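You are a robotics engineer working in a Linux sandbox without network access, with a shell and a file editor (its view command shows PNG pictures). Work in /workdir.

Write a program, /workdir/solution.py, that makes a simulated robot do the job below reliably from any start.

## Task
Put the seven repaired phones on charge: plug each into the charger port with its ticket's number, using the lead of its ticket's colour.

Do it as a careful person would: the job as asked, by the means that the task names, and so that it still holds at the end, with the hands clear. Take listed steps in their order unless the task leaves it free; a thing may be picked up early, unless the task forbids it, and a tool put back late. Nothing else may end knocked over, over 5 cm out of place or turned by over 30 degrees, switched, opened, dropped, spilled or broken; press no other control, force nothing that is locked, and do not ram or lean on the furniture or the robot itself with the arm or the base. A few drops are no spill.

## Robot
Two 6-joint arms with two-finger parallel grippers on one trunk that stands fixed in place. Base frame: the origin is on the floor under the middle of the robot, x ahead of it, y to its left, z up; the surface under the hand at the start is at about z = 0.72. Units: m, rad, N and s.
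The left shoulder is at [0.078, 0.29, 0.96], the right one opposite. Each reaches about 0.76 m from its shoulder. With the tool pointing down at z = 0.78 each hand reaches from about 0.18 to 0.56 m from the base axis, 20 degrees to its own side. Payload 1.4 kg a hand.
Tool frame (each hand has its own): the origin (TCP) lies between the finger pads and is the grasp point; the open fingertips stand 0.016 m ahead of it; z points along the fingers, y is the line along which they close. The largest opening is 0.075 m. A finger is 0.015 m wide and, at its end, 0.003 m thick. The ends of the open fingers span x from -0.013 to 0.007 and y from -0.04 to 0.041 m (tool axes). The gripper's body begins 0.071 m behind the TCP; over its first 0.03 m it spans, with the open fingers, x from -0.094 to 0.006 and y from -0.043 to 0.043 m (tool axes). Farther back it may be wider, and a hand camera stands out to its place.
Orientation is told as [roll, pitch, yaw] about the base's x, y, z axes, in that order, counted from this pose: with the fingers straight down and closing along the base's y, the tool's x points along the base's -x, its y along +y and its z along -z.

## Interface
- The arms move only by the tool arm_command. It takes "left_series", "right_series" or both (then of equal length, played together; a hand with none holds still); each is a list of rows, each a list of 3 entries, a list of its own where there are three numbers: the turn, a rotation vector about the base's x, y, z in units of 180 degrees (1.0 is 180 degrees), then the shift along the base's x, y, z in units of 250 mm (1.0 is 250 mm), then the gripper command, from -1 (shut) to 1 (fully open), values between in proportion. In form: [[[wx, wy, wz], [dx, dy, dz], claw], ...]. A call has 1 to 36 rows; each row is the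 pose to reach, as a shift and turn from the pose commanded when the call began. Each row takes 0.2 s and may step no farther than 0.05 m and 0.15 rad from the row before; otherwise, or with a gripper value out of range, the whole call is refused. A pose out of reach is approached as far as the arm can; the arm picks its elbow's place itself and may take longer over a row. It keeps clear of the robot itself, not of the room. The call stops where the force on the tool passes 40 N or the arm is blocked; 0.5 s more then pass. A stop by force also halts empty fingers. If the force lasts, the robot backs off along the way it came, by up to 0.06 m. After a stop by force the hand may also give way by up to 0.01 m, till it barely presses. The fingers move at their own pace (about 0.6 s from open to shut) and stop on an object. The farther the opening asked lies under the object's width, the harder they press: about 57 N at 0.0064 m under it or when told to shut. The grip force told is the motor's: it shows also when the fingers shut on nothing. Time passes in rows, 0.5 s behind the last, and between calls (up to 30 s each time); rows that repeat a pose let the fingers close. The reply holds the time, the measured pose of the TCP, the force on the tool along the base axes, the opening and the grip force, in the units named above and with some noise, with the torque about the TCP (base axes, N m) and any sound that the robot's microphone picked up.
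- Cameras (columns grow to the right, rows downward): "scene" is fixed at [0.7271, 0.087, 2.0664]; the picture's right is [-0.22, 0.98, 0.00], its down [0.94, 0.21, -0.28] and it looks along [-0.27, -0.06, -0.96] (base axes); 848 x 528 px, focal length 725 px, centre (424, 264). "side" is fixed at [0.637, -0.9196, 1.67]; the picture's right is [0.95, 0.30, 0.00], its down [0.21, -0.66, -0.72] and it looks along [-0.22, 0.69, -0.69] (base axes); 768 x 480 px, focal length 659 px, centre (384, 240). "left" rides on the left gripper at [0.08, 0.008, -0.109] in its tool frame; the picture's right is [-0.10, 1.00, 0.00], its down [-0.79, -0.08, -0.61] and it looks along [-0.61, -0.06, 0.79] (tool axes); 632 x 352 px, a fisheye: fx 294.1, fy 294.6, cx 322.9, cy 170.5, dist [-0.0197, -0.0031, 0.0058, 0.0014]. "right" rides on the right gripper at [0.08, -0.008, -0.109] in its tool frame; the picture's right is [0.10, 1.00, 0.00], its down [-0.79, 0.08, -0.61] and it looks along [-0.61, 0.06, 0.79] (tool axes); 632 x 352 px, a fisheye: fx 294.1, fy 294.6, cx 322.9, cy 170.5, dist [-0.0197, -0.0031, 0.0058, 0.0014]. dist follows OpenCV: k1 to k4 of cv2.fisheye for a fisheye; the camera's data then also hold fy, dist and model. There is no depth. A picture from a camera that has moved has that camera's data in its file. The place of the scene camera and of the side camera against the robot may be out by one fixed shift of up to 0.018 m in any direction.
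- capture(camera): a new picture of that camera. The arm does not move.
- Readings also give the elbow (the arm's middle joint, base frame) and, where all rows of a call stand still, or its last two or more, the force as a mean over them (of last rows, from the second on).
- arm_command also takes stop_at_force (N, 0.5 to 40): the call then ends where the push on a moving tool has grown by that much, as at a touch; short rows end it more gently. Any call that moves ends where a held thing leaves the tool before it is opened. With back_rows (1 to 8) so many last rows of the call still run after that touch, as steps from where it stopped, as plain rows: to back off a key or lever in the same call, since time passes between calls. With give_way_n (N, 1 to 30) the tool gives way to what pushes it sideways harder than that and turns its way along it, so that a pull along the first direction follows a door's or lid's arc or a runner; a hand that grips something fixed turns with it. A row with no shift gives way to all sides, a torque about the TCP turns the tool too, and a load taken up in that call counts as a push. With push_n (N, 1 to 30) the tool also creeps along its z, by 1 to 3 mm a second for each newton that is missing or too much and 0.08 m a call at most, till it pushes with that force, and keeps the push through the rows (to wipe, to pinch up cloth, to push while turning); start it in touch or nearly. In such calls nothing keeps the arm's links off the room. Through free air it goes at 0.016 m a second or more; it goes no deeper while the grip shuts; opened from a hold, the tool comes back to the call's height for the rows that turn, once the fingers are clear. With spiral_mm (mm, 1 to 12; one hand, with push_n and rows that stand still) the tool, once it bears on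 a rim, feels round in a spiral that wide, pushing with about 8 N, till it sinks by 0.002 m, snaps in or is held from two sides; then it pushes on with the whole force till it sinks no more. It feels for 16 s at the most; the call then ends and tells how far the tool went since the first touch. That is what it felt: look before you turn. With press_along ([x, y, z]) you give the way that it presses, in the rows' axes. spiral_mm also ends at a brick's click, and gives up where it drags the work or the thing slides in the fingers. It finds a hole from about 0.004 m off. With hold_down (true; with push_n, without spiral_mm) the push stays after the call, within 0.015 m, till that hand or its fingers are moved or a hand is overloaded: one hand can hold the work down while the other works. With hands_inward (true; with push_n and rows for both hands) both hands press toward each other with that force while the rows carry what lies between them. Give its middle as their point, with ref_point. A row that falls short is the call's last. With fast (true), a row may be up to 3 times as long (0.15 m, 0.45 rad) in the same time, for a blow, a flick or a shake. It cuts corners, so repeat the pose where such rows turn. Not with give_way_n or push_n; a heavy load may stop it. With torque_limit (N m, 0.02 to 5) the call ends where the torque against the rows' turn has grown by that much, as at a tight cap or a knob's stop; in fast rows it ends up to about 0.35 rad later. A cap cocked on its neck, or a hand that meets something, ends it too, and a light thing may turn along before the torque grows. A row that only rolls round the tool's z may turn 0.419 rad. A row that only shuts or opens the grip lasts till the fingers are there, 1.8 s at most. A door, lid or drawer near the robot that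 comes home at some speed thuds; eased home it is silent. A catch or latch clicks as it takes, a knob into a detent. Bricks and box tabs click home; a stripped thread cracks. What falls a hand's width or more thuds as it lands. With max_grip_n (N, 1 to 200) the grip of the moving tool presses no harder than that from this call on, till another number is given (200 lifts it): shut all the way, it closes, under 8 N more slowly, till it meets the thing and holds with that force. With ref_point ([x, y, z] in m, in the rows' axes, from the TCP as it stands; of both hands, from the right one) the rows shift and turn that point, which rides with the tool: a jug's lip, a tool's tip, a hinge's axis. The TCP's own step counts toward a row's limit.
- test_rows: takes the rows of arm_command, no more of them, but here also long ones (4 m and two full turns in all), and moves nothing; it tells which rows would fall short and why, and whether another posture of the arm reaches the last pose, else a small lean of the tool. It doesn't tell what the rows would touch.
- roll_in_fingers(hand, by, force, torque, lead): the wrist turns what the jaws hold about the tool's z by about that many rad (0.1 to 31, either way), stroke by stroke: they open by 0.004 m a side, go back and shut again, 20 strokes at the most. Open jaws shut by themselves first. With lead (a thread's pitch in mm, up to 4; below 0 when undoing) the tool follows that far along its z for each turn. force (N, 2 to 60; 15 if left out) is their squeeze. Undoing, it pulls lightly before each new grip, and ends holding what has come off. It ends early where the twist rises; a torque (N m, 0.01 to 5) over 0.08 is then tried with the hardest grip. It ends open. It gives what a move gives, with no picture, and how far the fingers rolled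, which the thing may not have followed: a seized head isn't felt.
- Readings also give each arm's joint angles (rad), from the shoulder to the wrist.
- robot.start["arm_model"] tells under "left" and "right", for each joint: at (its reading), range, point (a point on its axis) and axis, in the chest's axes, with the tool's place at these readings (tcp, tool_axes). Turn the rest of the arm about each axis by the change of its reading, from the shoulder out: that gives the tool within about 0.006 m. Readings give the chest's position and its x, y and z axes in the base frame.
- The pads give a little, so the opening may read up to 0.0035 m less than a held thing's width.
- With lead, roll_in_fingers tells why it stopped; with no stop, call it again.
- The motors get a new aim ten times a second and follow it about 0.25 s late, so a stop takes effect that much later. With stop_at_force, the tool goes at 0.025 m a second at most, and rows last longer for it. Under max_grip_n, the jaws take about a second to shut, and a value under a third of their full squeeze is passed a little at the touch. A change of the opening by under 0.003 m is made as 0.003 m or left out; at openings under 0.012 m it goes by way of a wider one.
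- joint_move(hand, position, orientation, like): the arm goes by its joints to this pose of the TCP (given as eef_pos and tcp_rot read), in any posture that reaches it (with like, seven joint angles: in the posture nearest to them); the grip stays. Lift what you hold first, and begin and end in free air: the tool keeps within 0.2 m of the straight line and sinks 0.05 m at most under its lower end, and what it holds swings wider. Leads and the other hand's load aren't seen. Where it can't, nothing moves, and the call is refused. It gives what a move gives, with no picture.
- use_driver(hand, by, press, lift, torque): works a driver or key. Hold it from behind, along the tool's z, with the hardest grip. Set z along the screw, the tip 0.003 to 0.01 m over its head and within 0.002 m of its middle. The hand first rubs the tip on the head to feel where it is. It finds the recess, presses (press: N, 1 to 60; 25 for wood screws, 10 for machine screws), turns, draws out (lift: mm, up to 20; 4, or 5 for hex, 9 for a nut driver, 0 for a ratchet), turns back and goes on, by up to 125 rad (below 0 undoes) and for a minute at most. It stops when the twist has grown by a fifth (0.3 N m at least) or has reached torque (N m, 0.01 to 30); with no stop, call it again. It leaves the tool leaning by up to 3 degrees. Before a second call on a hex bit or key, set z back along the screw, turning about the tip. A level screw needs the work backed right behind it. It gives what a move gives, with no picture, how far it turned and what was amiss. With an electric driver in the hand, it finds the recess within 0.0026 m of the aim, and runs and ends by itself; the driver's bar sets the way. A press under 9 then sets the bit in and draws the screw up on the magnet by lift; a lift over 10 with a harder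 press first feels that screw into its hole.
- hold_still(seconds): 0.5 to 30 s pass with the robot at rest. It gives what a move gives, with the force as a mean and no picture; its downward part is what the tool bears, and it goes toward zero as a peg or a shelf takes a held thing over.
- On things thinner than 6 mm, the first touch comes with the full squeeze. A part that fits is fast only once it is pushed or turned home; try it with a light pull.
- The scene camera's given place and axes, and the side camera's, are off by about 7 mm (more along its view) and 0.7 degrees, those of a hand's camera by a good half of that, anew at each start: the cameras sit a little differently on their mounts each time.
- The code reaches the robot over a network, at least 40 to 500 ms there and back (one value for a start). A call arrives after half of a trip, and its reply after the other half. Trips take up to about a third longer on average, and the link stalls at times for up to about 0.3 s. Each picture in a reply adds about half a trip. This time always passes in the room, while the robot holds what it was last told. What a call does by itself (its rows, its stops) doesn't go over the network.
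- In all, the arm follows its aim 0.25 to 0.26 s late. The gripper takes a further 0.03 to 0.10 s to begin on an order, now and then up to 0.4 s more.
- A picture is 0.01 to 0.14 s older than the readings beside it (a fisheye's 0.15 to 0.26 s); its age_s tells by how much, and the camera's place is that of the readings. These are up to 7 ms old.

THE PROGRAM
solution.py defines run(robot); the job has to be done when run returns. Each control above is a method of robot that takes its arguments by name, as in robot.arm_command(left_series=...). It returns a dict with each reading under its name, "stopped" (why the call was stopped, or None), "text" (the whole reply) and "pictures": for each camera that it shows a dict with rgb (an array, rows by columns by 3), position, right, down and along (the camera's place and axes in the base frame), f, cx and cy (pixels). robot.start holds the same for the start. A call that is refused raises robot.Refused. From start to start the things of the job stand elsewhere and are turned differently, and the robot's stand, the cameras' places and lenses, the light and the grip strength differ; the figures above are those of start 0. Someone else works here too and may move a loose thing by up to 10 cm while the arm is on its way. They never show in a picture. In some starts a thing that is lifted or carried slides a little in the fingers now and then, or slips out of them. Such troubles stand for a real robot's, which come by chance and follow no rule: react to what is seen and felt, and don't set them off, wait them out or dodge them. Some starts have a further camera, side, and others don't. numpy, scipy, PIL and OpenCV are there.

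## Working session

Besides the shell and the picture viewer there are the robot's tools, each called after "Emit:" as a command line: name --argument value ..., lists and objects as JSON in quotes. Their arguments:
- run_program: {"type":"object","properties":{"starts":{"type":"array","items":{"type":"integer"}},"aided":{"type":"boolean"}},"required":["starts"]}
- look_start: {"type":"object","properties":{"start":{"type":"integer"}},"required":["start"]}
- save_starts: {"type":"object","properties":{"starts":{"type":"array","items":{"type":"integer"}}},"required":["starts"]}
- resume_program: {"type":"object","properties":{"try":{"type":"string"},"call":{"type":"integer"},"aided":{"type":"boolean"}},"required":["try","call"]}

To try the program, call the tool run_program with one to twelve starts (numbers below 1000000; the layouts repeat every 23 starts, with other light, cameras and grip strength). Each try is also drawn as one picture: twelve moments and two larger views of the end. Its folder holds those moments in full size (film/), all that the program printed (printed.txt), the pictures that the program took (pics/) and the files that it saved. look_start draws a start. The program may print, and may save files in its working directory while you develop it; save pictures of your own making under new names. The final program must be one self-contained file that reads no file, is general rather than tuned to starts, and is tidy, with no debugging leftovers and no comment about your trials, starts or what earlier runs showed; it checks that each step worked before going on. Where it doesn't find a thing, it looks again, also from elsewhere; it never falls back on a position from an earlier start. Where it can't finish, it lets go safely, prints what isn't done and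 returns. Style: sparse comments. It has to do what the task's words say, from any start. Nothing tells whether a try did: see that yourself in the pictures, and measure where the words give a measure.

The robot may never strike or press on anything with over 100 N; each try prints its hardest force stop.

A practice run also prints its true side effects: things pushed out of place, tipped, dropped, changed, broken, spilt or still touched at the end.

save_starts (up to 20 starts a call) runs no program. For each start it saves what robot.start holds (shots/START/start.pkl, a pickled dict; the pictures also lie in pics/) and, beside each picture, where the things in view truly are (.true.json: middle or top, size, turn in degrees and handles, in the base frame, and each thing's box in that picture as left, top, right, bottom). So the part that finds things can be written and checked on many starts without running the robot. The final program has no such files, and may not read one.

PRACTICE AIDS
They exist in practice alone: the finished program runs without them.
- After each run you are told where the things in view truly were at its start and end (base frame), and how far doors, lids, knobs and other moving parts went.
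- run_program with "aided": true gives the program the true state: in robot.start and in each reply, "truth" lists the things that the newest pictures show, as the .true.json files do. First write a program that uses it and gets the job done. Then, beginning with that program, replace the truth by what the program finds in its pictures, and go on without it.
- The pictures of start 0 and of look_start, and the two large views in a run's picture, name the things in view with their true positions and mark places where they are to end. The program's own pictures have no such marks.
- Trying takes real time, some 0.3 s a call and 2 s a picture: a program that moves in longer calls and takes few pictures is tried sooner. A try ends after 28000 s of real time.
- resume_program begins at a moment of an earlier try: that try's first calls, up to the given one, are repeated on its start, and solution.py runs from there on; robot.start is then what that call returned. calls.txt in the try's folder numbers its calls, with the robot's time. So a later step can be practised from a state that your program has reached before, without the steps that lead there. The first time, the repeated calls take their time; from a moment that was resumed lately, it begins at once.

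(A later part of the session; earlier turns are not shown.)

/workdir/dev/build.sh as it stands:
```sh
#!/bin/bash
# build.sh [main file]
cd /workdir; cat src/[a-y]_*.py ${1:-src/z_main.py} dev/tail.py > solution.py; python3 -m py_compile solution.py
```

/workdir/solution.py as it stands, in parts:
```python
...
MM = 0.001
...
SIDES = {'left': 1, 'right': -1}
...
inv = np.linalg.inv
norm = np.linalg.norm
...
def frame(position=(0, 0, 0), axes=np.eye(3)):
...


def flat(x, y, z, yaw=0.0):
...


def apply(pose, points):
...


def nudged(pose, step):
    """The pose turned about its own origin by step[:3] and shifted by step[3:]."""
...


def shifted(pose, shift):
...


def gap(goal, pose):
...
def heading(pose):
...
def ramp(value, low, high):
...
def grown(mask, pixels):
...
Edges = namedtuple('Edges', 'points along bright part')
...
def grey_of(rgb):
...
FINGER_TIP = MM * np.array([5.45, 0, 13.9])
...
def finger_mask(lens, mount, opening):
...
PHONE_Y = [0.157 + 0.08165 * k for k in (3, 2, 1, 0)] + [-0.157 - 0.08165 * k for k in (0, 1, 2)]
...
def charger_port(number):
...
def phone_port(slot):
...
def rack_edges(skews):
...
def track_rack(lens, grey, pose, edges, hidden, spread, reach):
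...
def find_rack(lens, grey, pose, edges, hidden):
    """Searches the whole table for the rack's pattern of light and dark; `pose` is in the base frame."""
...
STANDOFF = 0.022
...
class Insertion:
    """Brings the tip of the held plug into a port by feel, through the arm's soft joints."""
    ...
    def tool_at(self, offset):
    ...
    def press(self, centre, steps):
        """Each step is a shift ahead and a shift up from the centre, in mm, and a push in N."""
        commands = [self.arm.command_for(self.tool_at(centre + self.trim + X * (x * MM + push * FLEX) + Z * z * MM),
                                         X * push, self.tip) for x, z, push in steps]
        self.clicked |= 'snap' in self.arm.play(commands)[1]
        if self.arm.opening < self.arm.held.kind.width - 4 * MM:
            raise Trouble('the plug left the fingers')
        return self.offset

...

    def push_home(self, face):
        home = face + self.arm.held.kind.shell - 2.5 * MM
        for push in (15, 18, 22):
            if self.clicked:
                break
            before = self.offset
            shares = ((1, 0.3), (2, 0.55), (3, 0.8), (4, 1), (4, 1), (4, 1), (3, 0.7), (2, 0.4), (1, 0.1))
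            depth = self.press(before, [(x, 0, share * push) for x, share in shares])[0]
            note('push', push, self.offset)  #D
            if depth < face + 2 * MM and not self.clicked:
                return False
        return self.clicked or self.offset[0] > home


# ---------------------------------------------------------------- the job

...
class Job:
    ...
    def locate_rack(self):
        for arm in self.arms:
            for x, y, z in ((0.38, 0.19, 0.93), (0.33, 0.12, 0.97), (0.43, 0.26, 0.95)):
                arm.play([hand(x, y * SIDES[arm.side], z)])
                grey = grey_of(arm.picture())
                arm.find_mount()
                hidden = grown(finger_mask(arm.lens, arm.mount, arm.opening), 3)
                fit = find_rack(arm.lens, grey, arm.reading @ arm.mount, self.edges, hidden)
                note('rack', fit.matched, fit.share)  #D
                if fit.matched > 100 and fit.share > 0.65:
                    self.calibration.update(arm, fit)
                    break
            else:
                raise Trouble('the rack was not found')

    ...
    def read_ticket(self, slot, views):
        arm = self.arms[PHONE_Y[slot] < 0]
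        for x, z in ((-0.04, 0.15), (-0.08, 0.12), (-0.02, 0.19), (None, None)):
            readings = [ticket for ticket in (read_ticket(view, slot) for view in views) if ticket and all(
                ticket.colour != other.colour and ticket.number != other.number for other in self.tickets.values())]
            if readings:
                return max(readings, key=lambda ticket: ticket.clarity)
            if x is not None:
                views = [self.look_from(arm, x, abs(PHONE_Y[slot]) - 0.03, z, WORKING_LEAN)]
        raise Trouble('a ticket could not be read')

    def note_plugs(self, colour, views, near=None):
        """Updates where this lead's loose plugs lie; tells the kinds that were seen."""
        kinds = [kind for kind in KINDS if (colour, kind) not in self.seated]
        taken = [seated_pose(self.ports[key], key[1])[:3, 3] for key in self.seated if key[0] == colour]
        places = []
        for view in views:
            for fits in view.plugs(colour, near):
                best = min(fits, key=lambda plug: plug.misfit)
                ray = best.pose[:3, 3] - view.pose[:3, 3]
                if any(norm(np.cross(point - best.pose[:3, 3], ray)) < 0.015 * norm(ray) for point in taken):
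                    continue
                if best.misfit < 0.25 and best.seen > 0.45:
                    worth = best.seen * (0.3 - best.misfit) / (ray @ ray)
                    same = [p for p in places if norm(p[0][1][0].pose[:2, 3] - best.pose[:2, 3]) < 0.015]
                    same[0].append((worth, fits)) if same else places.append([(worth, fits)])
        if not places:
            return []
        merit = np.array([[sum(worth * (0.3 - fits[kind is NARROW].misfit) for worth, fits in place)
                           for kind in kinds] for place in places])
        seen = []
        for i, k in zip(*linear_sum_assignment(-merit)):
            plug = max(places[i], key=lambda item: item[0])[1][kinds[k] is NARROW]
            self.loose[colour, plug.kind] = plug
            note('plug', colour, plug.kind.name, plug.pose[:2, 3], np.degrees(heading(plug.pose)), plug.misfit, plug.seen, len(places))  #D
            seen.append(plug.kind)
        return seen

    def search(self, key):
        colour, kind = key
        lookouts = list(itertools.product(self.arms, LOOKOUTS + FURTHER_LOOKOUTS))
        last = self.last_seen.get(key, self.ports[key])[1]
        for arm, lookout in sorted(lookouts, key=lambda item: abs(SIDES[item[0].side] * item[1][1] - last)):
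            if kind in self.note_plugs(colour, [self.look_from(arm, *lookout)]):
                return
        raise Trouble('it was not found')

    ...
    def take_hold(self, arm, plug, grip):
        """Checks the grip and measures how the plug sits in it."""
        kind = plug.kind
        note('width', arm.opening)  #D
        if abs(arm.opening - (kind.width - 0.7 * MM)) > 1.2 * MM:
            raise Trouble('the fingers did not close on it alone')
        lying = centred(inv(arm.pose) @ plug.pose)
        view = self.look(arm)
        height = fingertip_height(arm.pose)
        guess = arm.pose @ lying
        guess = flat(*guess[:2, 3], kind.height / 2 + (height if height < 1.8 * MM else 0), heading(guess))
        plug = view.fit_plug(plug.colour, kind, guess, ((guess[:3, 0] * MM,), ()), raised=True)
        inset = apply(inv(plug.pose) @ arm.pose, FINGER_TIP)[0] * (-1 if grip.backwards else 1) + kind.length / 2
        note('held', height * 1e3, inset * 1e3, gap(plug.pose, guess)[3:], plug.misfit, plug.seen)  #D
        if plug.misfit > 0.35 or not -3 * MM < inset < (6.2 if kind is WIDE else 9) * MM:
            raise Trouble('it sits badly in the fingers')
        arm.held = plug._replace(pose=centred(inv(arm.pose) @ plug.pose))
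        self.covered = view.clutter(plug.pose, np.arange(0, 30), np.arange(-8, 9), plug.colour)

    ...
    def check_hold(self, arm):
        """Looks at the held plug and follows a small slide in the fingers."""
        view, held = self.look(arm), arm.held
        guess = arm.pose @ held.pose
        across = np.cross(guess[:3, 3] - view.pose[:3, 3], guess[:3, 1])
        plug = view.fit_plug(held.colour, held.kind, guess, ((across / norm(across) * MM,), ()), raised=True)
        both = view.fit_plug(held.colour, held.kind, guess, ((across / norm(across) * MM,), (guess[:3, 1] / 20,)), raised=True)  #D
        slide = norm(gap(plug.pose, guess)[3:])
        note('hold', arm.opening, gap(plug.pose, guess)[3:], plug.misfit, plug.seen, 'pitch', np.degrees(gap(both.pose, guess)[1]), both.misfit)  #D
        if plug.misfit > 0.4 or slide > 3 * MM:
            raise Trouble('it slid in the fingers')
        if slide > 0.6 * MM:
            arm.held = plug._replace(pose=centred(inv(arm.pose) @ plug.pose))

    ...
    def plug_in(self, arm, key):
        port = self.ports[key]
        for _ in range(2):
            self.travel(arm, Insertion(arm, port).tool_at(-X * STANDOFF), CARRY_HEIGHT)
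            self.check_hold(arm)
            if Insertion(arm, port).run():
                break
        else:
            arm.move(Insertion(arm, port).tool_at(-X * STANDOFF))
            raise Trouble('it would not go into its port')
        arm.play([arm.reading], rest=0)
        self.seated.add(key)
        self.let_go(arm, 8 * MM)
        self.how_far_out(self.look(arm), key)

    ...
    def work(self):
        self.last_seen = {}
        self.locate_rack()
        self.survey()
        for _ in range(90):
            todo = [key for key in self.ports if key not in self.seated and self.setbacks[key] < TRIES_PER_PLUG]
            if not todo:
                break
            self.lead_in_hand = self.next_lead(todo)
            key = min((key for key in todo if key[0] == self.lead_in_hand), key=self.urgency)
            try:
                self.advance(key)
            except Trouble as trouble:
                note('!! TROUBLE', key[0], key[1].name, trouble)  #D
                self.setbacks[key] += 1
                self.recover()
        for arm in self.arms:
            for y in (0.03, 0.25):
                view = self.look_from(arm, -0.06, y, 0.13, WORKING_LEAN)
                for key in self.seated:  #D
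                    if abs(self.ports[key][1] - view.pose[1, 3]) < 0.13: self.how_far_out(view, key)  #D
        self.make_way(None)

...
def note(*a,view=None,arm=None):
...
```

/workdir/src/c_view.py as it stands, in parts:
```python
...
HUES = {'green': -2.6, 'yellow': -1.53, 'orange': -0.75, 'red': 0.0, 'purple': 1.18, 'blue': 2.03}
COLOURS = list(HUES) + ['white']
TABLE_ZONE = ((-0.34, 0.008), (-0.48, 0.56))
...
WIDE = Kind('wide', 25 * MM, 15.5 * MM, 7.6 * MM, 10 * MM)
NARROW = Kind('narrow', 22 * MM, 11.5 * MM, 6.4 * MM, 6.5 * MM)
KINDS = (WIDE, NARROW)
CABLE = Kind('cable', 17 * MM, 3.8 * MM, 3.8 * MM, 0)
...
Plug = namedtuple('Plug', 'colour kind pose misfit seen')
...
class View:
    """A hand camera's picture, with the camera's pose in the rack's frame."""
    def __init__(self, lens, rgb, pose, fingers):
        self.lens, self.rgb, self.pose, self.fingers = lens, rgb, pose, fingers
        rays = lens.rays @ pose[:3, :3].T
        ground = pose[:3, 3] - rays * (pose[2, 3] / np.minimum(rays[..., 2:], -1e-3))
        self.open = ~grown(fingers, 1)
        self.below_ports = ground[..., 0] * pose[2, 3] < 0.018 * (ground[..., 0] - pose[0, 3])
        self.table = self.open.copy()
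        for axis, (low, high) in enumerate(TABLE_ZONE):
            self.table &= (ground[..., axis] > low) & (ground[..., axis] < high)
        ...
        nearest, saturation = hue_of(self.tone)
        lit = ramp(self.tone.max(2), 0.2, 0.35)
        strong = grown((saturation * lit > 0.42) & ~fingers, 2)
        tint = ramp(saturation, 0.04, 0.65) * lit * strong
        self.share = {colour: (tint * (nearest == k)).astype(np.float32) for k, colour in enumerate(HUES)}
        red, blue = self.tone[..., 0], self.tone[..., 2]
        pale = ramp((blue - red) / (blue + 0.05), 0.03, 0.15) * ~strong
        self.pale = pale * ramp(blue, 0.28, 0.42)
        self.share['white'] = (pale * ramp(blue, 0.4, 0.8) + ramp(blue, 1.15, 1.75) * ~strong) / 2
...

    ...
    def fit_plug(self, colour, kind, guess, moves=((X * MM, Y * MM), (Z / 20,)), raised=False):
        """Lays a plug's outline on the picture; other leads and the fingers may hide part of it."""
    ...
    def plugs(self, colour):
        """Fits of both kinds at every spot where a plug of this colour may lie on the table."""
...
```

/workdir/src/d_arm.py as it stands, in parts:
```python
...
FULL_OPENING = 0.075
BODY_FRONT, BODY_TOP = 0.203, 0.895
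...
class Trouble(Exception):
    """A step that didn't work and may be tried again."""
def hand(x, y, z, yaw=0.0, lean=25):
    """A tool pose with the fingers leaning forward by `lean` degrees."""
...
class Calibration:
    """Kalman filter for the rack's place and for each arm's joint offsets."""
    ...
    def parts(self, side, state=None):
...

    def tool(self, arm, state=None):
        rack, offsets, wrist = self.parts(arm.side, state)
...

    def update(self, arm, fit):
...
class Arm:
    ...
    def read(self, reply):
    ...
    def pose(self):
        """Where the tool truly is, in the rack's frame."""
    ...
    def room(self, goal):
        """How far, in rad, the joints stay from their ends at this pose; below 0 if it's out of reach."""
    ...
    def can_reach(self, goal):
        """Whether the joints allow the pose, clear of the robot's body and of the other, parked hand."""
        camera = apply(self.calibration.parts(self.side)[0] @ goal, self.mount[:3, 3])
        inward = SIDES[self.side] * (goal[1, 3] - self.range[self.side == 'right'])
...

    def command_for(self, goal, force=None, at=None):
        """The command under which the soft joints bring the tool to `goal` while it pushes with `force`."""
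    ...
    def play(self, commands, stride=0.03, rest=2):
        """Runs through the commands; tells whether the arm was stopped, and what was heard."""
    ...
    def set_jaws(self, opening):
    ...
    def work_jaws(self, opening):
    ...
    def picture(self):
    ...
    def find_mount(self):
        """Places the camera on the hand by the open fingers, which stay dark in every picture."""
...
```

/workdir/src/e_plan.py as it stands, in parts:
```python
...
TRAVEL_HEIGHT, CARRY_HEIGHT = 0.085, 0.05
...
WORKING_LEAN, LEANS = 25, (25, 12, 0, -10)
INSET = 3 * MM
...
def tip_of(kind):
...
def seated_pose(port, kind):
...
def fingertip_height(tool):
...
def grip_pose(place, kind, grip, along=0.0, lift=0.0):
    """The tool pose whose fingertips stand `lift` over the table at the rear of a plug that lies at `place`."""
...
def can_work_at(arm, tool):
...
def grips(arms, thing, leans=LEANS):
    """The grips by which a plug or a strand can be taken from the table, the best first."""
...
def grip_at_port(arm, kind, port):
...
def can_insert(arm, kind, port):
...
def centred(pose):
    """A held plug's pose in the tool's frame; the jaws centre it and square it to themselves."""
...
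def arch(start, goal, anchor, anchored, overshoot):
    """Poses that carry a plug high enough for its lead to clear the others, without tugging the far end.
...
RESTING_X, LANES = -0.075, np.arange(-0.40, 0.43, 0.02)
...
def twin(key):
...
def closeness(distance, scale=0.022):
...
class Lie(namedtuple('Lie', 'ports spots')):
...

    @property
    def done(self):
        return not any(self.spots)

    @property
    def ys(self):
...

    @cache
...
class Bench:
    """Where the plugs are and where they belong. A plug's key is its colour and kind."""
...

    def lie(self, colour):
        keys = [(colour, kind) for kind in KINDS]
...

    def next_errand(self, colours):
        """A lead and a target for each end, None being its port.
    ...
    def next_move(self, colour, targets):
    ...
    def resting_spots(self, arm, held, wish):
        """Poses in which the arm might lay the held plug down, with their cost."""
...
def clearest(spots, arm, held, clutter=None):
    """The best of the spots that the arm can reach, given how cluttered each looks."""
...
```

```bash
cd /workdir; python3 - <<'E'
s=open('src/c_view.py').read()
s=s.replace("strong = grown((saturation * lit > 0.42) & ~fingers, 2)","strong = grown((saturation * lit > np.take(LEAST_SATURATION, nearest)) & ~fingers, 2)")
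s=s.replace("COLOURS = list(HUES)","LEAST_SATURATION = [0.3 if colour == 'green' else 0.42 for colour in HUES]\nCOLOURS = list(HUES)")
s=s.replace('''        red, blue = self.tone[..., 0], self.tone[..., 2]
        pale = ramp((blue - red) / (blue + 0.05), 0.03, 0.15) * ~strong
''','''        red, green, blue = cv2.split(self.tone)
        pale = ramp((blue - red) / (blue + 0.05), 0.03, 0.15) * ramp(blue / (green + 0.01), 0.9, 0.98) * ~strong
''')
open('src/c_view.py','w').write(s)

s=open('src/g_job.py').read()
a=s.index("# ---------------------------------------------------------------- the job")
ins=s[:a]
ins=ins.replace('''        self.clicked |= 'snap' in self.arm.play(commands)[1]
        if self.arm.opening < self.arm.held.kind.width - 4 * MM:
            raise Trouble('the plug left the fingers')
''','''        stopped, heard = self.arm.play(commands)
        self.clicked |= 'snap' in heard
        if not self.clicked and (stopped or self.arm.opening < self.arm.held.kind.width - 4 * MM):
            raise Trouble('it jammed or left the fingers')
''')
old=ins[ins.index("    def push_home"):]
new='''    def push_home(self, face):
        """Pushes ever harder, rocking the plug a little, till it clicks."""
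        for push, rock in ((15, 0), (18, 0), (21, 3), (25, 3)):
            if self.clicked:
                break
            shares = ((1, 0, 0.3), (2, 0, 0.55), (3, 1, 0.8), (4, 1, 1), (4, -1, 1), (4, -1, 1), (3, 0, 0.7),
                      (2, 0, 0.4), (1, 0, 0.1))
            depth = self.press(self.offset, [(x, z * rock, share * push) for x, z, share in shares])[0]
            note('push', push, self.offset)  #D
            if depth < face + 2 * MM:
                break
        return self.clicked


'''
ins=ins.replace(old,new)
open('src/f_insert.py','w').write(ins.rstrip('\n')+'\n')
E
cat > src/g_job.py <<'E'


# ---------------------------------------------------------------- looking and moving about

LOOKOUTS = ((-0.07, 0.25, 0.21, 25), (-0.19, 0.30, 0.17, 15), (-0.19, 0.09, 0.17, 15))
FURTHER_LOOKOUTS = ((-0.12, 0.04, 0.15, 0), (-0.12, 0.18, 0.15, 0), (-0.12, 0.33, 0.15, 0),
                    (-0.2, 0.33, 0.2, -12), (-0.2, 0.1, 0.2, -12))
PARKING = {'left': 0.47, 'right': -0.43}


class Observer:
    """Moves the hands about and keeps the bench up to date with what their cameras show."""

    def __init__(self, robot):
        self.calibration = Calibration()
        self.arms = [Arm(robot, side, self.calibration) for side in SIDES]
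        self.bench = Bench(self.arms)
        self.edges = rack_edges([0] * 7)

    def make_way(self, arm):
        for other in self.arms:
            park = hand(0.26, self.calibration.rack[1, 3] + PARKING[other.side], 0.98, lean=10)
            if other is not arm and norm(gap(park, other.reading)[3:]) > 0.03:
                other.play([shifted(other.reading, Z * max(0, 0.86 - other.reading[2, 3])), park], 0.04, rest=0)

    def follow(self, arm, route, goal, **pace):
        """To the goal by way of the route, as far as that is within reach and clear of the robot's body."""
        cameras = [apply(self.calibration.rack @ pose, arm.mount[:3, 3]) for pose in route]
        route = [shifted(pose, X * max(0, BODY_FRONT - x) * (z < BODY_TOP)) for pose, (x, _, z) in zip(route, cameras)]
        arm.move(*(pose for pose in route if arm.room(pose) > 0), goal, **pace)

    def travel(self, arm, goal, height=TRAVEL_HEIGHT, **pace):
        start, end = (shifted(pose, Z * max(0, height - pose[2, 3])) for pose in (arm.pose, goal))
        way = gap(end, start)
        shares = np.linspace(0, 1, 7) if norm(way[3:5]) > 0.03 else []
        self.follow(arm, [nudged(start, share * way) for share in shares], goal, **pace)

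    def look(self, arm):
        rgb, fingers = arm.picture(), finger_mask(arm.lens, arm.mount, arm.opening)
        hidden, expected = grown(fingers, 3), self.calibration.tool(arm) @ arm.mount
        bare = np.ones(len(self.edges.points), bool)
        for key in self.bench.seated:
            bare &= norm(self.edges.points - self.bench.ports[key], axis=1) > 0.015
        edges = Edges(*(column[bare] for column in self.edges))
        for spread, reach in (((0.008, 0.003), 6), ((0.03, 0.01), 16)):
            fit = track_rack(arm.lens, grey_of(rgb), expected, edges, hidden, spread, reach)
            if fit.share > 0.5:
                self.calibration.update(arm, fit)
                arm.correction = gap(fit.pose @ inv(arm.mount), self.calibration.tool(arm))
                break
        view = View(arm.lens, rgb, arm.pose @ arm.mount, fingers)
        note('look', arm.side, fit.matched, fit.share, gap(fit.pose, expected) * 1e3, view=view, arm=arm)  #D
        return view

    def look_from(self, arm, x, y, z, lean):
        """A view from about there, or from as near as the arm gets."""
        self.make_way(arm)
        y = np.clip(y, arm.range[0] + 0.02, arm.range[1] - 0.02)
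        poses = [hand(x + ahead, y, z, lean=lean) for ahead in np.arange(0, 0.15, 0.02)]
        arm.set_jaws(FULL_OPENING)
        with suppress(Trouble):
            self.travel(arm, next(filter(arm.can_reach, poses), poses[0]))
        return self.look(arm)

    def look_out(self, arm, lookout):
        x, y, z, lean = lookout
        return self.look_from(arm, x, 0.03 + SIDES[arm.side] * y, z, lean)

    def arm_for(self, y):
        return self.arms[bool(y < 0.02)]

    def look_down_on(self, point):
        return self.look_from(self.arm_for(point[1]), min(point[0], 0) - 0.04, point[1], 0.11, 0)

    def locate_rack(self):
        for arm in self.arms:
            for x, y, z in ((0.38, 0.19, 0.93), (0.33, 0.12, 0.97), (0.43, 0.26, 0.95)):
                arm.play([hand(x, y * SIDES[arm.side], z)])
                grey = grey_of(arm.picture())
                arm.find_mount()
                hidden = grown(finger_mask(arm.lens, arm.mount, arm.opening), 3)
                fit = find_rack(arm.lens, grey, arm.reading @ arm.mount, self.edges, hidden)
                note('rack', fit.matched, fit.share)  #D
                if fit.matched > 100 and fit.share > 0.65:
                    self.calibration.update(arm, fit)
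                    break
            else:
                raise Trouble('the rack was not found')

    def survey(self):
        views, tickets = [], []
        for arm in self.arms:
            views += [self.look_out(arm, lookout) for lookout in LOOKOUTS]
            arm.find_mount()
        for slot in range(7):
            ticket = self.read_ticket(slot, views, tickets)
            tickets.append(ticket)
            self.bench.ports[ticket.colour, WIDE] = charger_port(ticket.number)
            self.bench.ports[ticket.colour, NARROW] = phone_port(slot)
        note('tickets', [(t.colour, int(t.number)) for t in tickets], 'rack', self.calibration.rack[:2, 3])  #D
        self.edges = rack_edges([ticket.skew for ticket in tickets])
        for colour in COLOURS:
            self.note_plugs(colour, views)
        for key in self.bench.ports:
            if key not in self.bench.loose:
                self.bench.guess(key, self.bench.place(twin(key)))
                self.search(key, 6)

    def read_ticket(self, slot, views, others):
        for x, z in ((-0.04, 0.15), (-0.08, 0.12), (-0.02, 0.19), (None, None)):
            readings = [ticket for ticket in (read_ticket(view, slot) for view in views) if ticket and all(
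                ticket.colour != other.colour and ticket.number != other.number for other in others)]
            if readings:
                return max(readings, key=lambda ticket: ticket.clarity)
            if x is not None:
                views = [self.look_from(self.arm_for(PHONE_Y[slot]), x, PHONE_Y[slot], z, WORKING_LEAN)]
        raise Trouble('a ticket could not be read')

    def sightings(self, colour, views):
        """The places where something like a loose plug of this colour shows, each with its fits and their weights."""
        bench, places = self.bench, []
        taken = [seated_pose(bench.ports[key], key[1])[:3, 3] for key in bench.seated if key[0] == colour]
        for view in views:
            for fits in view.plugs(colour):
                best = min(fits, key=lambda plug: plug.misfit)
                point = best.pose[:3, 3]
                ray = view.pose[:3, 3] - point
                if (best.seen < 0.45 or ray[2] < 0.33 * norm(ray)
                        or any(norm(np.cross(seat - point, ray)) < 0.022 * norm(ray) for seat in taken)
                        or colour == 'white' and apply(self.calibration.rack, point)[0] < BODY_FRONT):
                    continue
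                place = next((place for place in places if norm(place[0][1][0].pose[:3, 3] - point) < 0.015), None)
                if place is None:
                    places.append(place := [])
                place.append((best.seen / (ray @ ray), fits))
        return places

    def note_plugs(self, colour, views, leeway=0.04):
        """Updates where this lead's loose plugs lie; tells the kinds that were seen.

        A poor fit, as of a tilted plug, counts only within `leeway` of where that plug last was."""
        keys = [(colour, kind) for kind in KINDS if (colour, kind) not in self.bench.seated]
        places = self.sightings(colour, views)
        merit, best = np.zeros((len(places), len(keys))), {}
        for (i, place), (k, key) in itertools.product(enumerate(places), enumerate(keys)):
            fits = [(weight * np.exp(-10 * fits[key[1] is NARROW].misfit), fits[key[1] is NARROW]) for weight, fits in place]
            best[i, k] = plug = max(fits, key=lambda fit: fit[0])[1]
            moved = norm(plug.pose[:2, 3] - self.bench.place(key))
            if plug.misfit < (0.55 if moved < leeway else 0.2):
                merit[i, k] = sum(fit[0] for fit in fits) * (1 + closeness(moved, 0.03))
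        seen = [best[pair] for pair in zip(*linear_sum_assignment(-merit)) if merit[pair] > 0]
        for plug in seen:
            self.bench.loose[plug[:2]] = plug
            note('plug', colour, plug.kind.name, plug.pose[:2, 3], np.degrees(heading(plug.pose)), plug.misfit, plug.seen, len(places))  #D
        return [plug.kind for plug in seen]

    def search(self, key, looks):
        """Looks for a plug from more and more places, the nearest first; tells whether it was found."""
        (colour, kind), last = key, self.bench.place(key)
        lookouts = sorted(itertools.product(self.arms, LOOKOUTS + FURTHER_LOOKOUTS),
                          key=lambda item: abs(SIDES[item[0].side] * item[1][1] - last[1]))
        views = [self.look_down_on(last)]
        for arm, lookout in lookouts[:looks]:
            if kind in self.note_plugs(colour, views[-1:]):
                return True
            views.append(self.look_out(arm, lookout))
        return kind in self.note_plugs(colour, views, leeway=0.3)

    def how_far_out(self, view, key):
        """How far a plug stands out from its seat; infinite if it isn't at its port."""
        home = seated_pose(self.bench.ports[key], key[1])
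        plug = view.fit_plug(*key, home, ((X * MM,), ()), raised=True)
        note('seat', key[0], key[1].name, gap(plug.pose, home)[3:], plug.misfit, plug.seen)  #D
        return home[0, 3] - plug.pose[0, 3] if plug.misfit < 0.35 else np.inf


# ---------------------------------------------------------------- the job

ROUNDS, TURNS_PER_LEAD = 4, 16
SEATED_WITHIN = 4 * MM


class Blocked(Trouble):
    """The plug can't be taken by its body where it lies."""


class Job(Observer):
    def __init__(self, robot):
        super().__init__(robot)
        self.turns, self.misses = Counter(), Counter()

    def pick(self, key, grip):
        """Shuts the fingers on the rear of a plug; does nothing if it no longer lies as planned."""
        (colour, kind), arm = key, grip.arm
        planned = self.bench.loose[key].pose
        self.make_way(arm)
        arm.set_jaws(kind.width + 14 * MM)
        hovers = [grip_pose(planned, kind, grip, along, 0.05) for along in (-0.03, -0.015, 0)]
        self.travel(arm, next(filter(arm.can_reach, hovers), hovers[-1]))
        if kind not in self.note_plugs(colour, [self.look(arm)]):
            if not self.search(key, 2 + self.turns[colour] // 2):
                raise Blocked('it was not found')
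            return None
        plug = self.bench.loose[key]
        change = gap(plug.pose, planned)
        if norm(change[3:]) > 0.025 or abs(change[2]) > 0.4 or not can_work_at(arm, grip_pose(plug.pose, kind, grip)):
            return None
        self.travel(arm, grip_pose(plug.pose, kind, grip, lift=0.018), 0.05)
        view = self.look(arm)
        plug, reverse = (view.fit_plug(colour, kind, plug.pose @ flat(0, 0, 0, yaw)) for yaw in (0, np.pi))
        note('close', plug.misfit, reverse.misfit, plug.seen)  #D
        if plug.misfit > min(0.55, reverse.misfit + 0.02):
            self.bench.loose[key] = min(plug, reverse, key=lambda fit: fit.misfit)
            return None
        self.close_on(grip, plug, self.opening_for(view, plug, grip))
        if not 4.6 * MM < arm.opening < WIDE.width + 0.5 * MM:
            raise Trouble('the fingers did not close on it alone')
        return plug

    def opening_for(self, view, plug, grip):
        """The opening with which the fingertips come down beside the plug, and on no other lead."""
        foot = flat(*plug.pose[:2, 3], 0, heading(plug.pose) + np.pi * grip.backwards)
        xs, options = (INSET - plug.kind.length / 2) / MM + np.arange(-2, 12), []
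        for spare in (14, 8):
            half = (plug.kind.width / MM + spare) / 2
            under, between = half + np.arange(-1, 5), np.arange(-half, half + 1)
            clutter = view.clutter(foot, xs, np.r_[under, -under]) + view.clutter(foot, xs, between, plug.colour)
            options.append((clutter - 0.003 * spare, 2 * half * MM))
        note('clutter', np.array(options)[:, 0] * 100)  #D
        if min(options)[0] > 0.1 and self.misses['blocked', plug[:2]] % 3 < 2:
            raise Blocked('a lead lies in the way')
        return min(options)[1]

    def close_on(self, grip, thing, opening):
        arm = grip.arm
        if abs(opening - arm.opening) > 3 * MM:
            arm.work_jaws(opening)
        arm.play([arm.command_for(grip_pose(thing.pose, thing.kind, grip, lift=-3 * MM))], stride=0.006)
        note('down', gap(arm.pose, grip_pose(thing.pose, thing.kind, grip)) * 1e3)  #D
        arm.work_jaws(0)
        note('width', arm.opening)  #D

    def take_up(self, plug, grip):
        """Measures how the plug sits in the fingers and lifts it; tells whether it sits fit for its port."""
        arm, kind = grip.arm, plug.kind
        lying = centred(inv(arm.pose) @ plug.pose)
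        view = self.look(arm)
        height, guess = fingertip_height(arm.pose), arm.pose @ lying
        guess = flat(*guess[:2, 3], kind.height / 2 + (height if height < 1.8 * MM else 0), heading(guess))
        plug = view.fit_plug(plug.colour, kind, guess, ((guess[:3, 0] * MM,), ()), raised=True)
        inset = apply(inv(plug.pose) @ arm.pose, FINGER_TIP)[0] + kind.length / 2
        arm.held = plug._replace(pose=centred(inv(arm.pose) @ (plug.pose if plug.misfit < 0.35 else guess)))
        covered = view.clutter(plug.pose, np.arange(0, 30), np.arange(-8, 9), plug.colour) > 0.06
        note('held', height * 1e3, inset * 1e3, gap(plug.pose, guess)[3:], plug.misfit, plug.seen, covered)  #D
        self.lift(arm, -0.025 * covered * guess[:3, 0])
        return (plug.misfit < 0.35 and -3 * MM < inset < (6.2 if kind is WIDE else 9) * MM
                and abs(arm.opening - (kind.width - 0.7 * MM)) < 1.2 * MM)

    def lift(self, arm, draw):
        """Draws what is held out from under other leads, then raises it."""
        route = [pose for pose in (shifted(arm.pose, Z * 3 * MM + draw * share) for share in (0, 0.5, 1))
                 if can_work_at(arm, pose)] or [arm.pose]
        arm.move(*route, shifted(route[-1], Z * (CARRY_HEIGHT - route[-1][2, 3])), stride=0.012, rest=0)

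    def tug(self, key):
        """Takes the lead by its cable and so brings a plug that can't be gripped into the open."""
        colour, kind = key
        point = self.bench.place(key)
        anchors = [self.bench.ports[twin(key)]] if twin(key) in self.bench.seated else []
        strands = [strand for strand in self.look_down_on(point).strands(colour, point)
                   if all(norm(strand.pose[:3, 3] - anchor) > 0.09 for anchor in anchors)]
        arms = sorted(self.arms, key=lambda arm: arm is not self.arm_for(point[1]))
        choices = ((strand, grip) for strand in strands[3 * (self.misses['tug', key] % 4):] or strands
                   for grip in itertools.islice(grips(arms, strand, (12, 0, -10, 25)), 1))
        self.misses['tug', key] += 1
        strand, grip = next(choices, (None, None))
        if strand is None:
            self.search(key, 16)
            return
        arm, reach = grip.arm, np.clip(strand.distance, 0.02, 0.06)
        note('== tug', colour, kind.name, arm.side, grip.lean, grip.backwards, strand.pose[:2, 3], strand.distance, len(strands))  #D
        self.make_way(arm)
        arm.set_jaws(14 * MM)
        self.travel(arm, grip_pose(strand.pose, CABLE, grip, lift=0.03))
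        changes = [gap(seen.pose, strand.pose) for seen in self.look(arm).strands(colour, strand.pose[:2, 3])]
        change = min(changes, key=lambda change: norm(change[3:]), default=np.ones(6))
        if norm(change[3:]) < 0.02:
            strand = strand._replace(pose=nudged(strand.pose, np.r_[0, 0, np.arctan(np.tan(change[2])), change[3:]]))
        self.close_on(grip, strand, 14 * MM)
        if not 1.2 * MM < arm.opening < 7.5 * MM:
            raise Trouble('the fingers did not close on its cable alone')
        end = strand.pose @ flat(reach, 0, 1.5 * MM)
        arm.held = Plug(colour, kind, inv(arm.pose) @ end, 0.0, 0.0)
        self.lift(arm, -0.045 * end[:3, 0])
        self.put_down(arm, (RESTING_X, np.clip((arm.pose @ arm.held.pose)[1, 3], -0.36, 0.38)))
        self.misses['tug', key] -= 1

    def carry(self, arm, goal, overshoot=0.0):
        other = twin(arm.held[:2])
        route = arch(arm.pose @ arm.held.pose, goal, self.bench.place(other), other in self.bench.seated, overshoot)
        self.follow(arm, [pose @ inv(arm.held.pose) for pose in route], goal @ inv(arm.held.pose))

    def put_down(self, arm, wish):
        """Lays the held plug on a free spot near the wish."""
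        held = arm.held
        spots = self.bench.resting_spots(arm, held, wish)
        self.carry(arm, shifted(clearest(spots, arm, held), Z * 0.04), overshoot=0.03)
        view = self.look(arm)
        spot = clearest(spots, arm, held, view.clutter)
        note('put', spot[:2, 3], 'wish', np.array(wish), np.degrees(heading(spot)))  #D
        tool = spot @ inv(held.pose)
        self.travel(arm, shifted(tool, Z * 0.012), CARRY_HEIGHT, rest=0)
        arm.play([arm.command_for(shifted(tool, -Z * MM))], stride=0.006)
        self.bench.loose[held[:2]] = held._replace(pose=spot)
        self.let_go(arm, 14 * MM)

    def let_go(self, arm, spare):
        arm.held = None
        arm.work_jaws(min(arm.opening + spare, FULL_OPENING))
        here = arm.pose
        back = -0.025 * X * (here[0, 3] > -0.06)
        self.follow(arm, [shifted(here, Z * 0.02 + back / 5)], shifted(here, Z * max(0.03, 0.075 - here[2, 3]) + back),
                    stride=0.015)

    def check_hold(self, arm):
        """Looks at the held plug and follows a small slide in the fingers."""
        view, held = self.look(arm), arm.held
        guess = arm.pose @ held.pose
        across = np.cross(guess[:3, 3] - view.pose[:3, 3], guess[:3, 1])
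        shifts = (across / norm(across) * MM,)
        plug = view.fit_plug(held.colour, held.kind, guess, (shifts, ()), raised=True)
        pitched = view.fit_plug(held.colour, held.kind, guess, (shifts, (guess[:3, 1] / 20,)), raised=True)
        slide, pitch = norm(gap(plug.pose, guess)[3:]), np.degrees(gap(pitched.pose, guess)[1])
        note('hold', arm.opening, gap(plug.pose, guess)[3:], plug.misfit, plug.seen, 'pitch', pitch, pitched.misfit)  #D
        if plug.misfit > 0.4 or slide > 3 * MM or not -6 < pitch < 13:
            raise Trouble('it slid in the fingers')
        if slide > 0.6 * MM:
            arm.held = plug._replace(pose=centred(inv(arm.pose) @ plug.pose))

    def plug_in(self, arm):
        key = arm.held[:2]
        port = self.bench.ports[key]
        for _ in range(2):
            self.check_hold(arm)
            if Insertion(arm, port).run():
                break
            arm.move(Insertion(arm, port).tool_at(-X * STANDOFF), stride=0.01)
        else:
            raise Trouble('it would not go into its port')
        arm.play([arm.reading], rest=0)
        self.bench.seat(key)
        self.let_go(arm, 8 * MM)

    def make_move(self, move):
        """Tells whether this end has come to its target."""
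        key, arm = move.key, move.grip.arm
        note('== move', key[0], key[1].name, arm.side, move.grip.lean, move.grip.backwards, move.spot and np.array(move.spot), move.last)  #D
        plug = self.pick(key, move.grip)
        if plug is None:
            note('moved')  #D
            self.misses[key] += 0.4
            return False
        fit = self.take_up(plug, move.grip)
        self.misses[key] = 0
        if move.spot is not None:
            self.put_down(arm, move.spot)
        elif fit:
            self.carry(arm, frame(self.bench.ports[key] - X * STANDOFF - tip_of(key[1])))
            self.plug_in(arm)
        else:
            raise Trouble('it sits badly in the fingers')
        return move.last

    def recover(self):
        """Lays down what is still held and lifts the hands clear."""
        for arm in self.arms:
            if arm.held:
                key, place = arm.held[:2], (arm.pose @ arm.held.pose)[:2, 3]
                self.bench.guess(key, place)
                with suppress(Trouble):
                    if arm.opening > 1.2 * MM:
                        arm.move(shifted(arm.pose, X * min(0, -0.05 - place[0])), stride=0.01, rest=0)
                        self.put_down(arm, (RESTING_X, place[1]))
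            if arm.held or arm.pose[2, 3] < 0.04:
                with suppress(Trouble):
                    self.let_go(arm, 10 * MM)

    def run_errand(self, colour, targets):
        note('#### errand', colour, list(targets.values()))  #D
        while targets and self.turns[colour] < TURNS_PER_LEAD:
            self.turns[colour] += 1
            keys = [(colour, kind) for kind in targets]
            key = next((key for key in keys if self.misses[key] >= 2 or not any(grips(self.arms, self.bench.loose[key]))), None)
            try:
                if key:
                    self.misses[key] = 0
                    self.tug(key)
                else:
                    move = self.bench.next_move(colour, targets)
                    key = move.key
                    if self.make_move(move):
                        del targets[key[1]]
            except Trouble as trouble:
                note('!! TROUBLE', key[0], key[1].name, trouble)  #D
                self.misses[key] += 2 if isinstance(trouble, Blocked) else 1
                self.misses['blocked', key] += isinstance(trouble, Blocked)
                self.recover()
                if key in self.bench.seated:
                    del targets[key[1]]

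    def plug_in_again(self, key, out):
        """Takes hold of a plug that stands out from its port, draws it out and puts it in anew."""
        (_, kind), port = key, self.bench.ports[key]
        arm = next((arm for arm in self.arms if can_insert(arm, kind, port)), self.arm_for(port[1]))
        tool = shifted(grip_at_port(arm, kind, port), -X * out)
        self.make_way(arm)
        arm.set_jaws(kind.width + 8 * MM)
        self.travel(arm, shifted(tool, Z * 0.025))
        self.look(arm)
        arm.move(tool, stride=0.006)
        arm.work_jaws(0)
        place = shifted(seated_pose(port, kind), -X * out)
        arm.held = Plug(*key, centred(inv(arm.pose) @ place), 0.0, 0.0)
        arm.move(Insertion(arm, port).tool_at(-X * STANDOFF), stride=0.005)
        self.plug_in(arm)

    def inspect(self):
        """Looks at every plug that was put in; tells whether all of them are still seated."""
        view, all_seated = None, True
        for key in sorted(self.bench.seated, key=lambda key: self.bench.ports[key][1]):
            port = self.bench.ports[key]
            out = self.how_far_out(view, key) if view and abs(view.pose[1, 3] - port[1]) < 0.09 else np.inf
            for x, y, z in ((-0.06, 0.03, 0.11), (-0.04, 0, 0.08), (-0.03, -0.02, 0.12)):
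                if out > SEATED_WITHIN:
                    view = self.look_from(self.arm_for(port[1]), x, port[1] + y, z, WORKING_LEAN)
                    out = min(out, self.how_far_out(view, key))
            if out > SEATED_WITHIN:
                note('== unseated', key[0], key[1].name, out)  #D
                view, all_seated = None, False
                self.bench.guess(key, port[:2] - (0.06, 0))
                if out < key[1].shell + 3 * MM:
                    with suppress(Trouble):
                        self.plug_in_again(key, out)
                    self.recover()
        return all_seated

    def unfinished(self):
        return [colour for colour in COLOURS if any((colour, kind) not in self.bench.seated for kind in KINDS)]

    def work(self):
        self.locate_rack()
        self.survey()
        for _ in range(ROUNDS):
            self.turns.clear()
            while colours := [colour for colour in self.unfinished() if self.turns[colour] < TURNS_PER_LEAD]:
                self.run_errand(*self.bench.next_errand(colours))
            if self.inspect() and not self.unfinished():
                break
        self.make_way(None)
E
cat > src/z_main.py <<'E'


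def run(robot):
    job = Job(robot)
    try:
        job.work()
    except (Trouble, robot.Refused) as trouble:
        print('Stopped early: %s.' % trouble)
        with suppress(robot.Refused):
            job.recover()
    for colour, kind in itertools.product(COLOURS, KINDS):
        if (colour, kind) not in job.bench.seated:
            print('Not done: the %s plug of the %s lead is not in its port.' % (kind.name, colour))
E
python3 - <<'E'
s=open('/workdir/src/e_plan.py').read()
s=s.replace('''    def lie(self, colour):''','''    def guess(self, key, place):
        self.seated.discard(key)
        self.loose[key] = Plug(*key, flat(min(place[0], -0.05), place[1], key[1].height / 2), 9.0, 0.0)

    def seat(self, key):
        self.seated.add(key)
        del self.loose[key]

    def lie(self, colour):''')
open('/workdir/src/e_plan.py','w').write(s)
s=open('/workdir/src/d_arm.py').read()
s=s.replace('''    def tool(self, arm, state=None):''','''    @property
    def rack(self):
        return self.parts('left')[0]

    def tool(self, arm, state=None):''')
s=s.replace("self.calibration.parts(self.side)[0]","self.calibration.rack")
open('/workdir/src/d_arm.py','w').write(s)
E
cat /tmp/plan1.txt | tail -n +9; bash dev/build.sh; python3 -m pyflakes solution.py 2>/dev/null
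```

```text
8 (0.48 0.04) Pn-42r Pw-36r Rnl Rw36l Onr Ow-27r Gw44l Gnl Bn9l Bw15l Ww27l Wnl Ywr Ynr Owr Bnr Bwl Pwr Pn15r Pnl Wwl Rwl Gwl 
9 (0.54 -0.10) Pn-42r Pw-37r Onr Ow-27r Bn3l Bw8l Rnl Rw36l Gw44l Gnl Ww18r Ww28l Wnl Ywr Ynr Owr Bnr Bwr Pwr Pn15r Pnl Wwl Rw3l Rwr:tilt Gwl 
```

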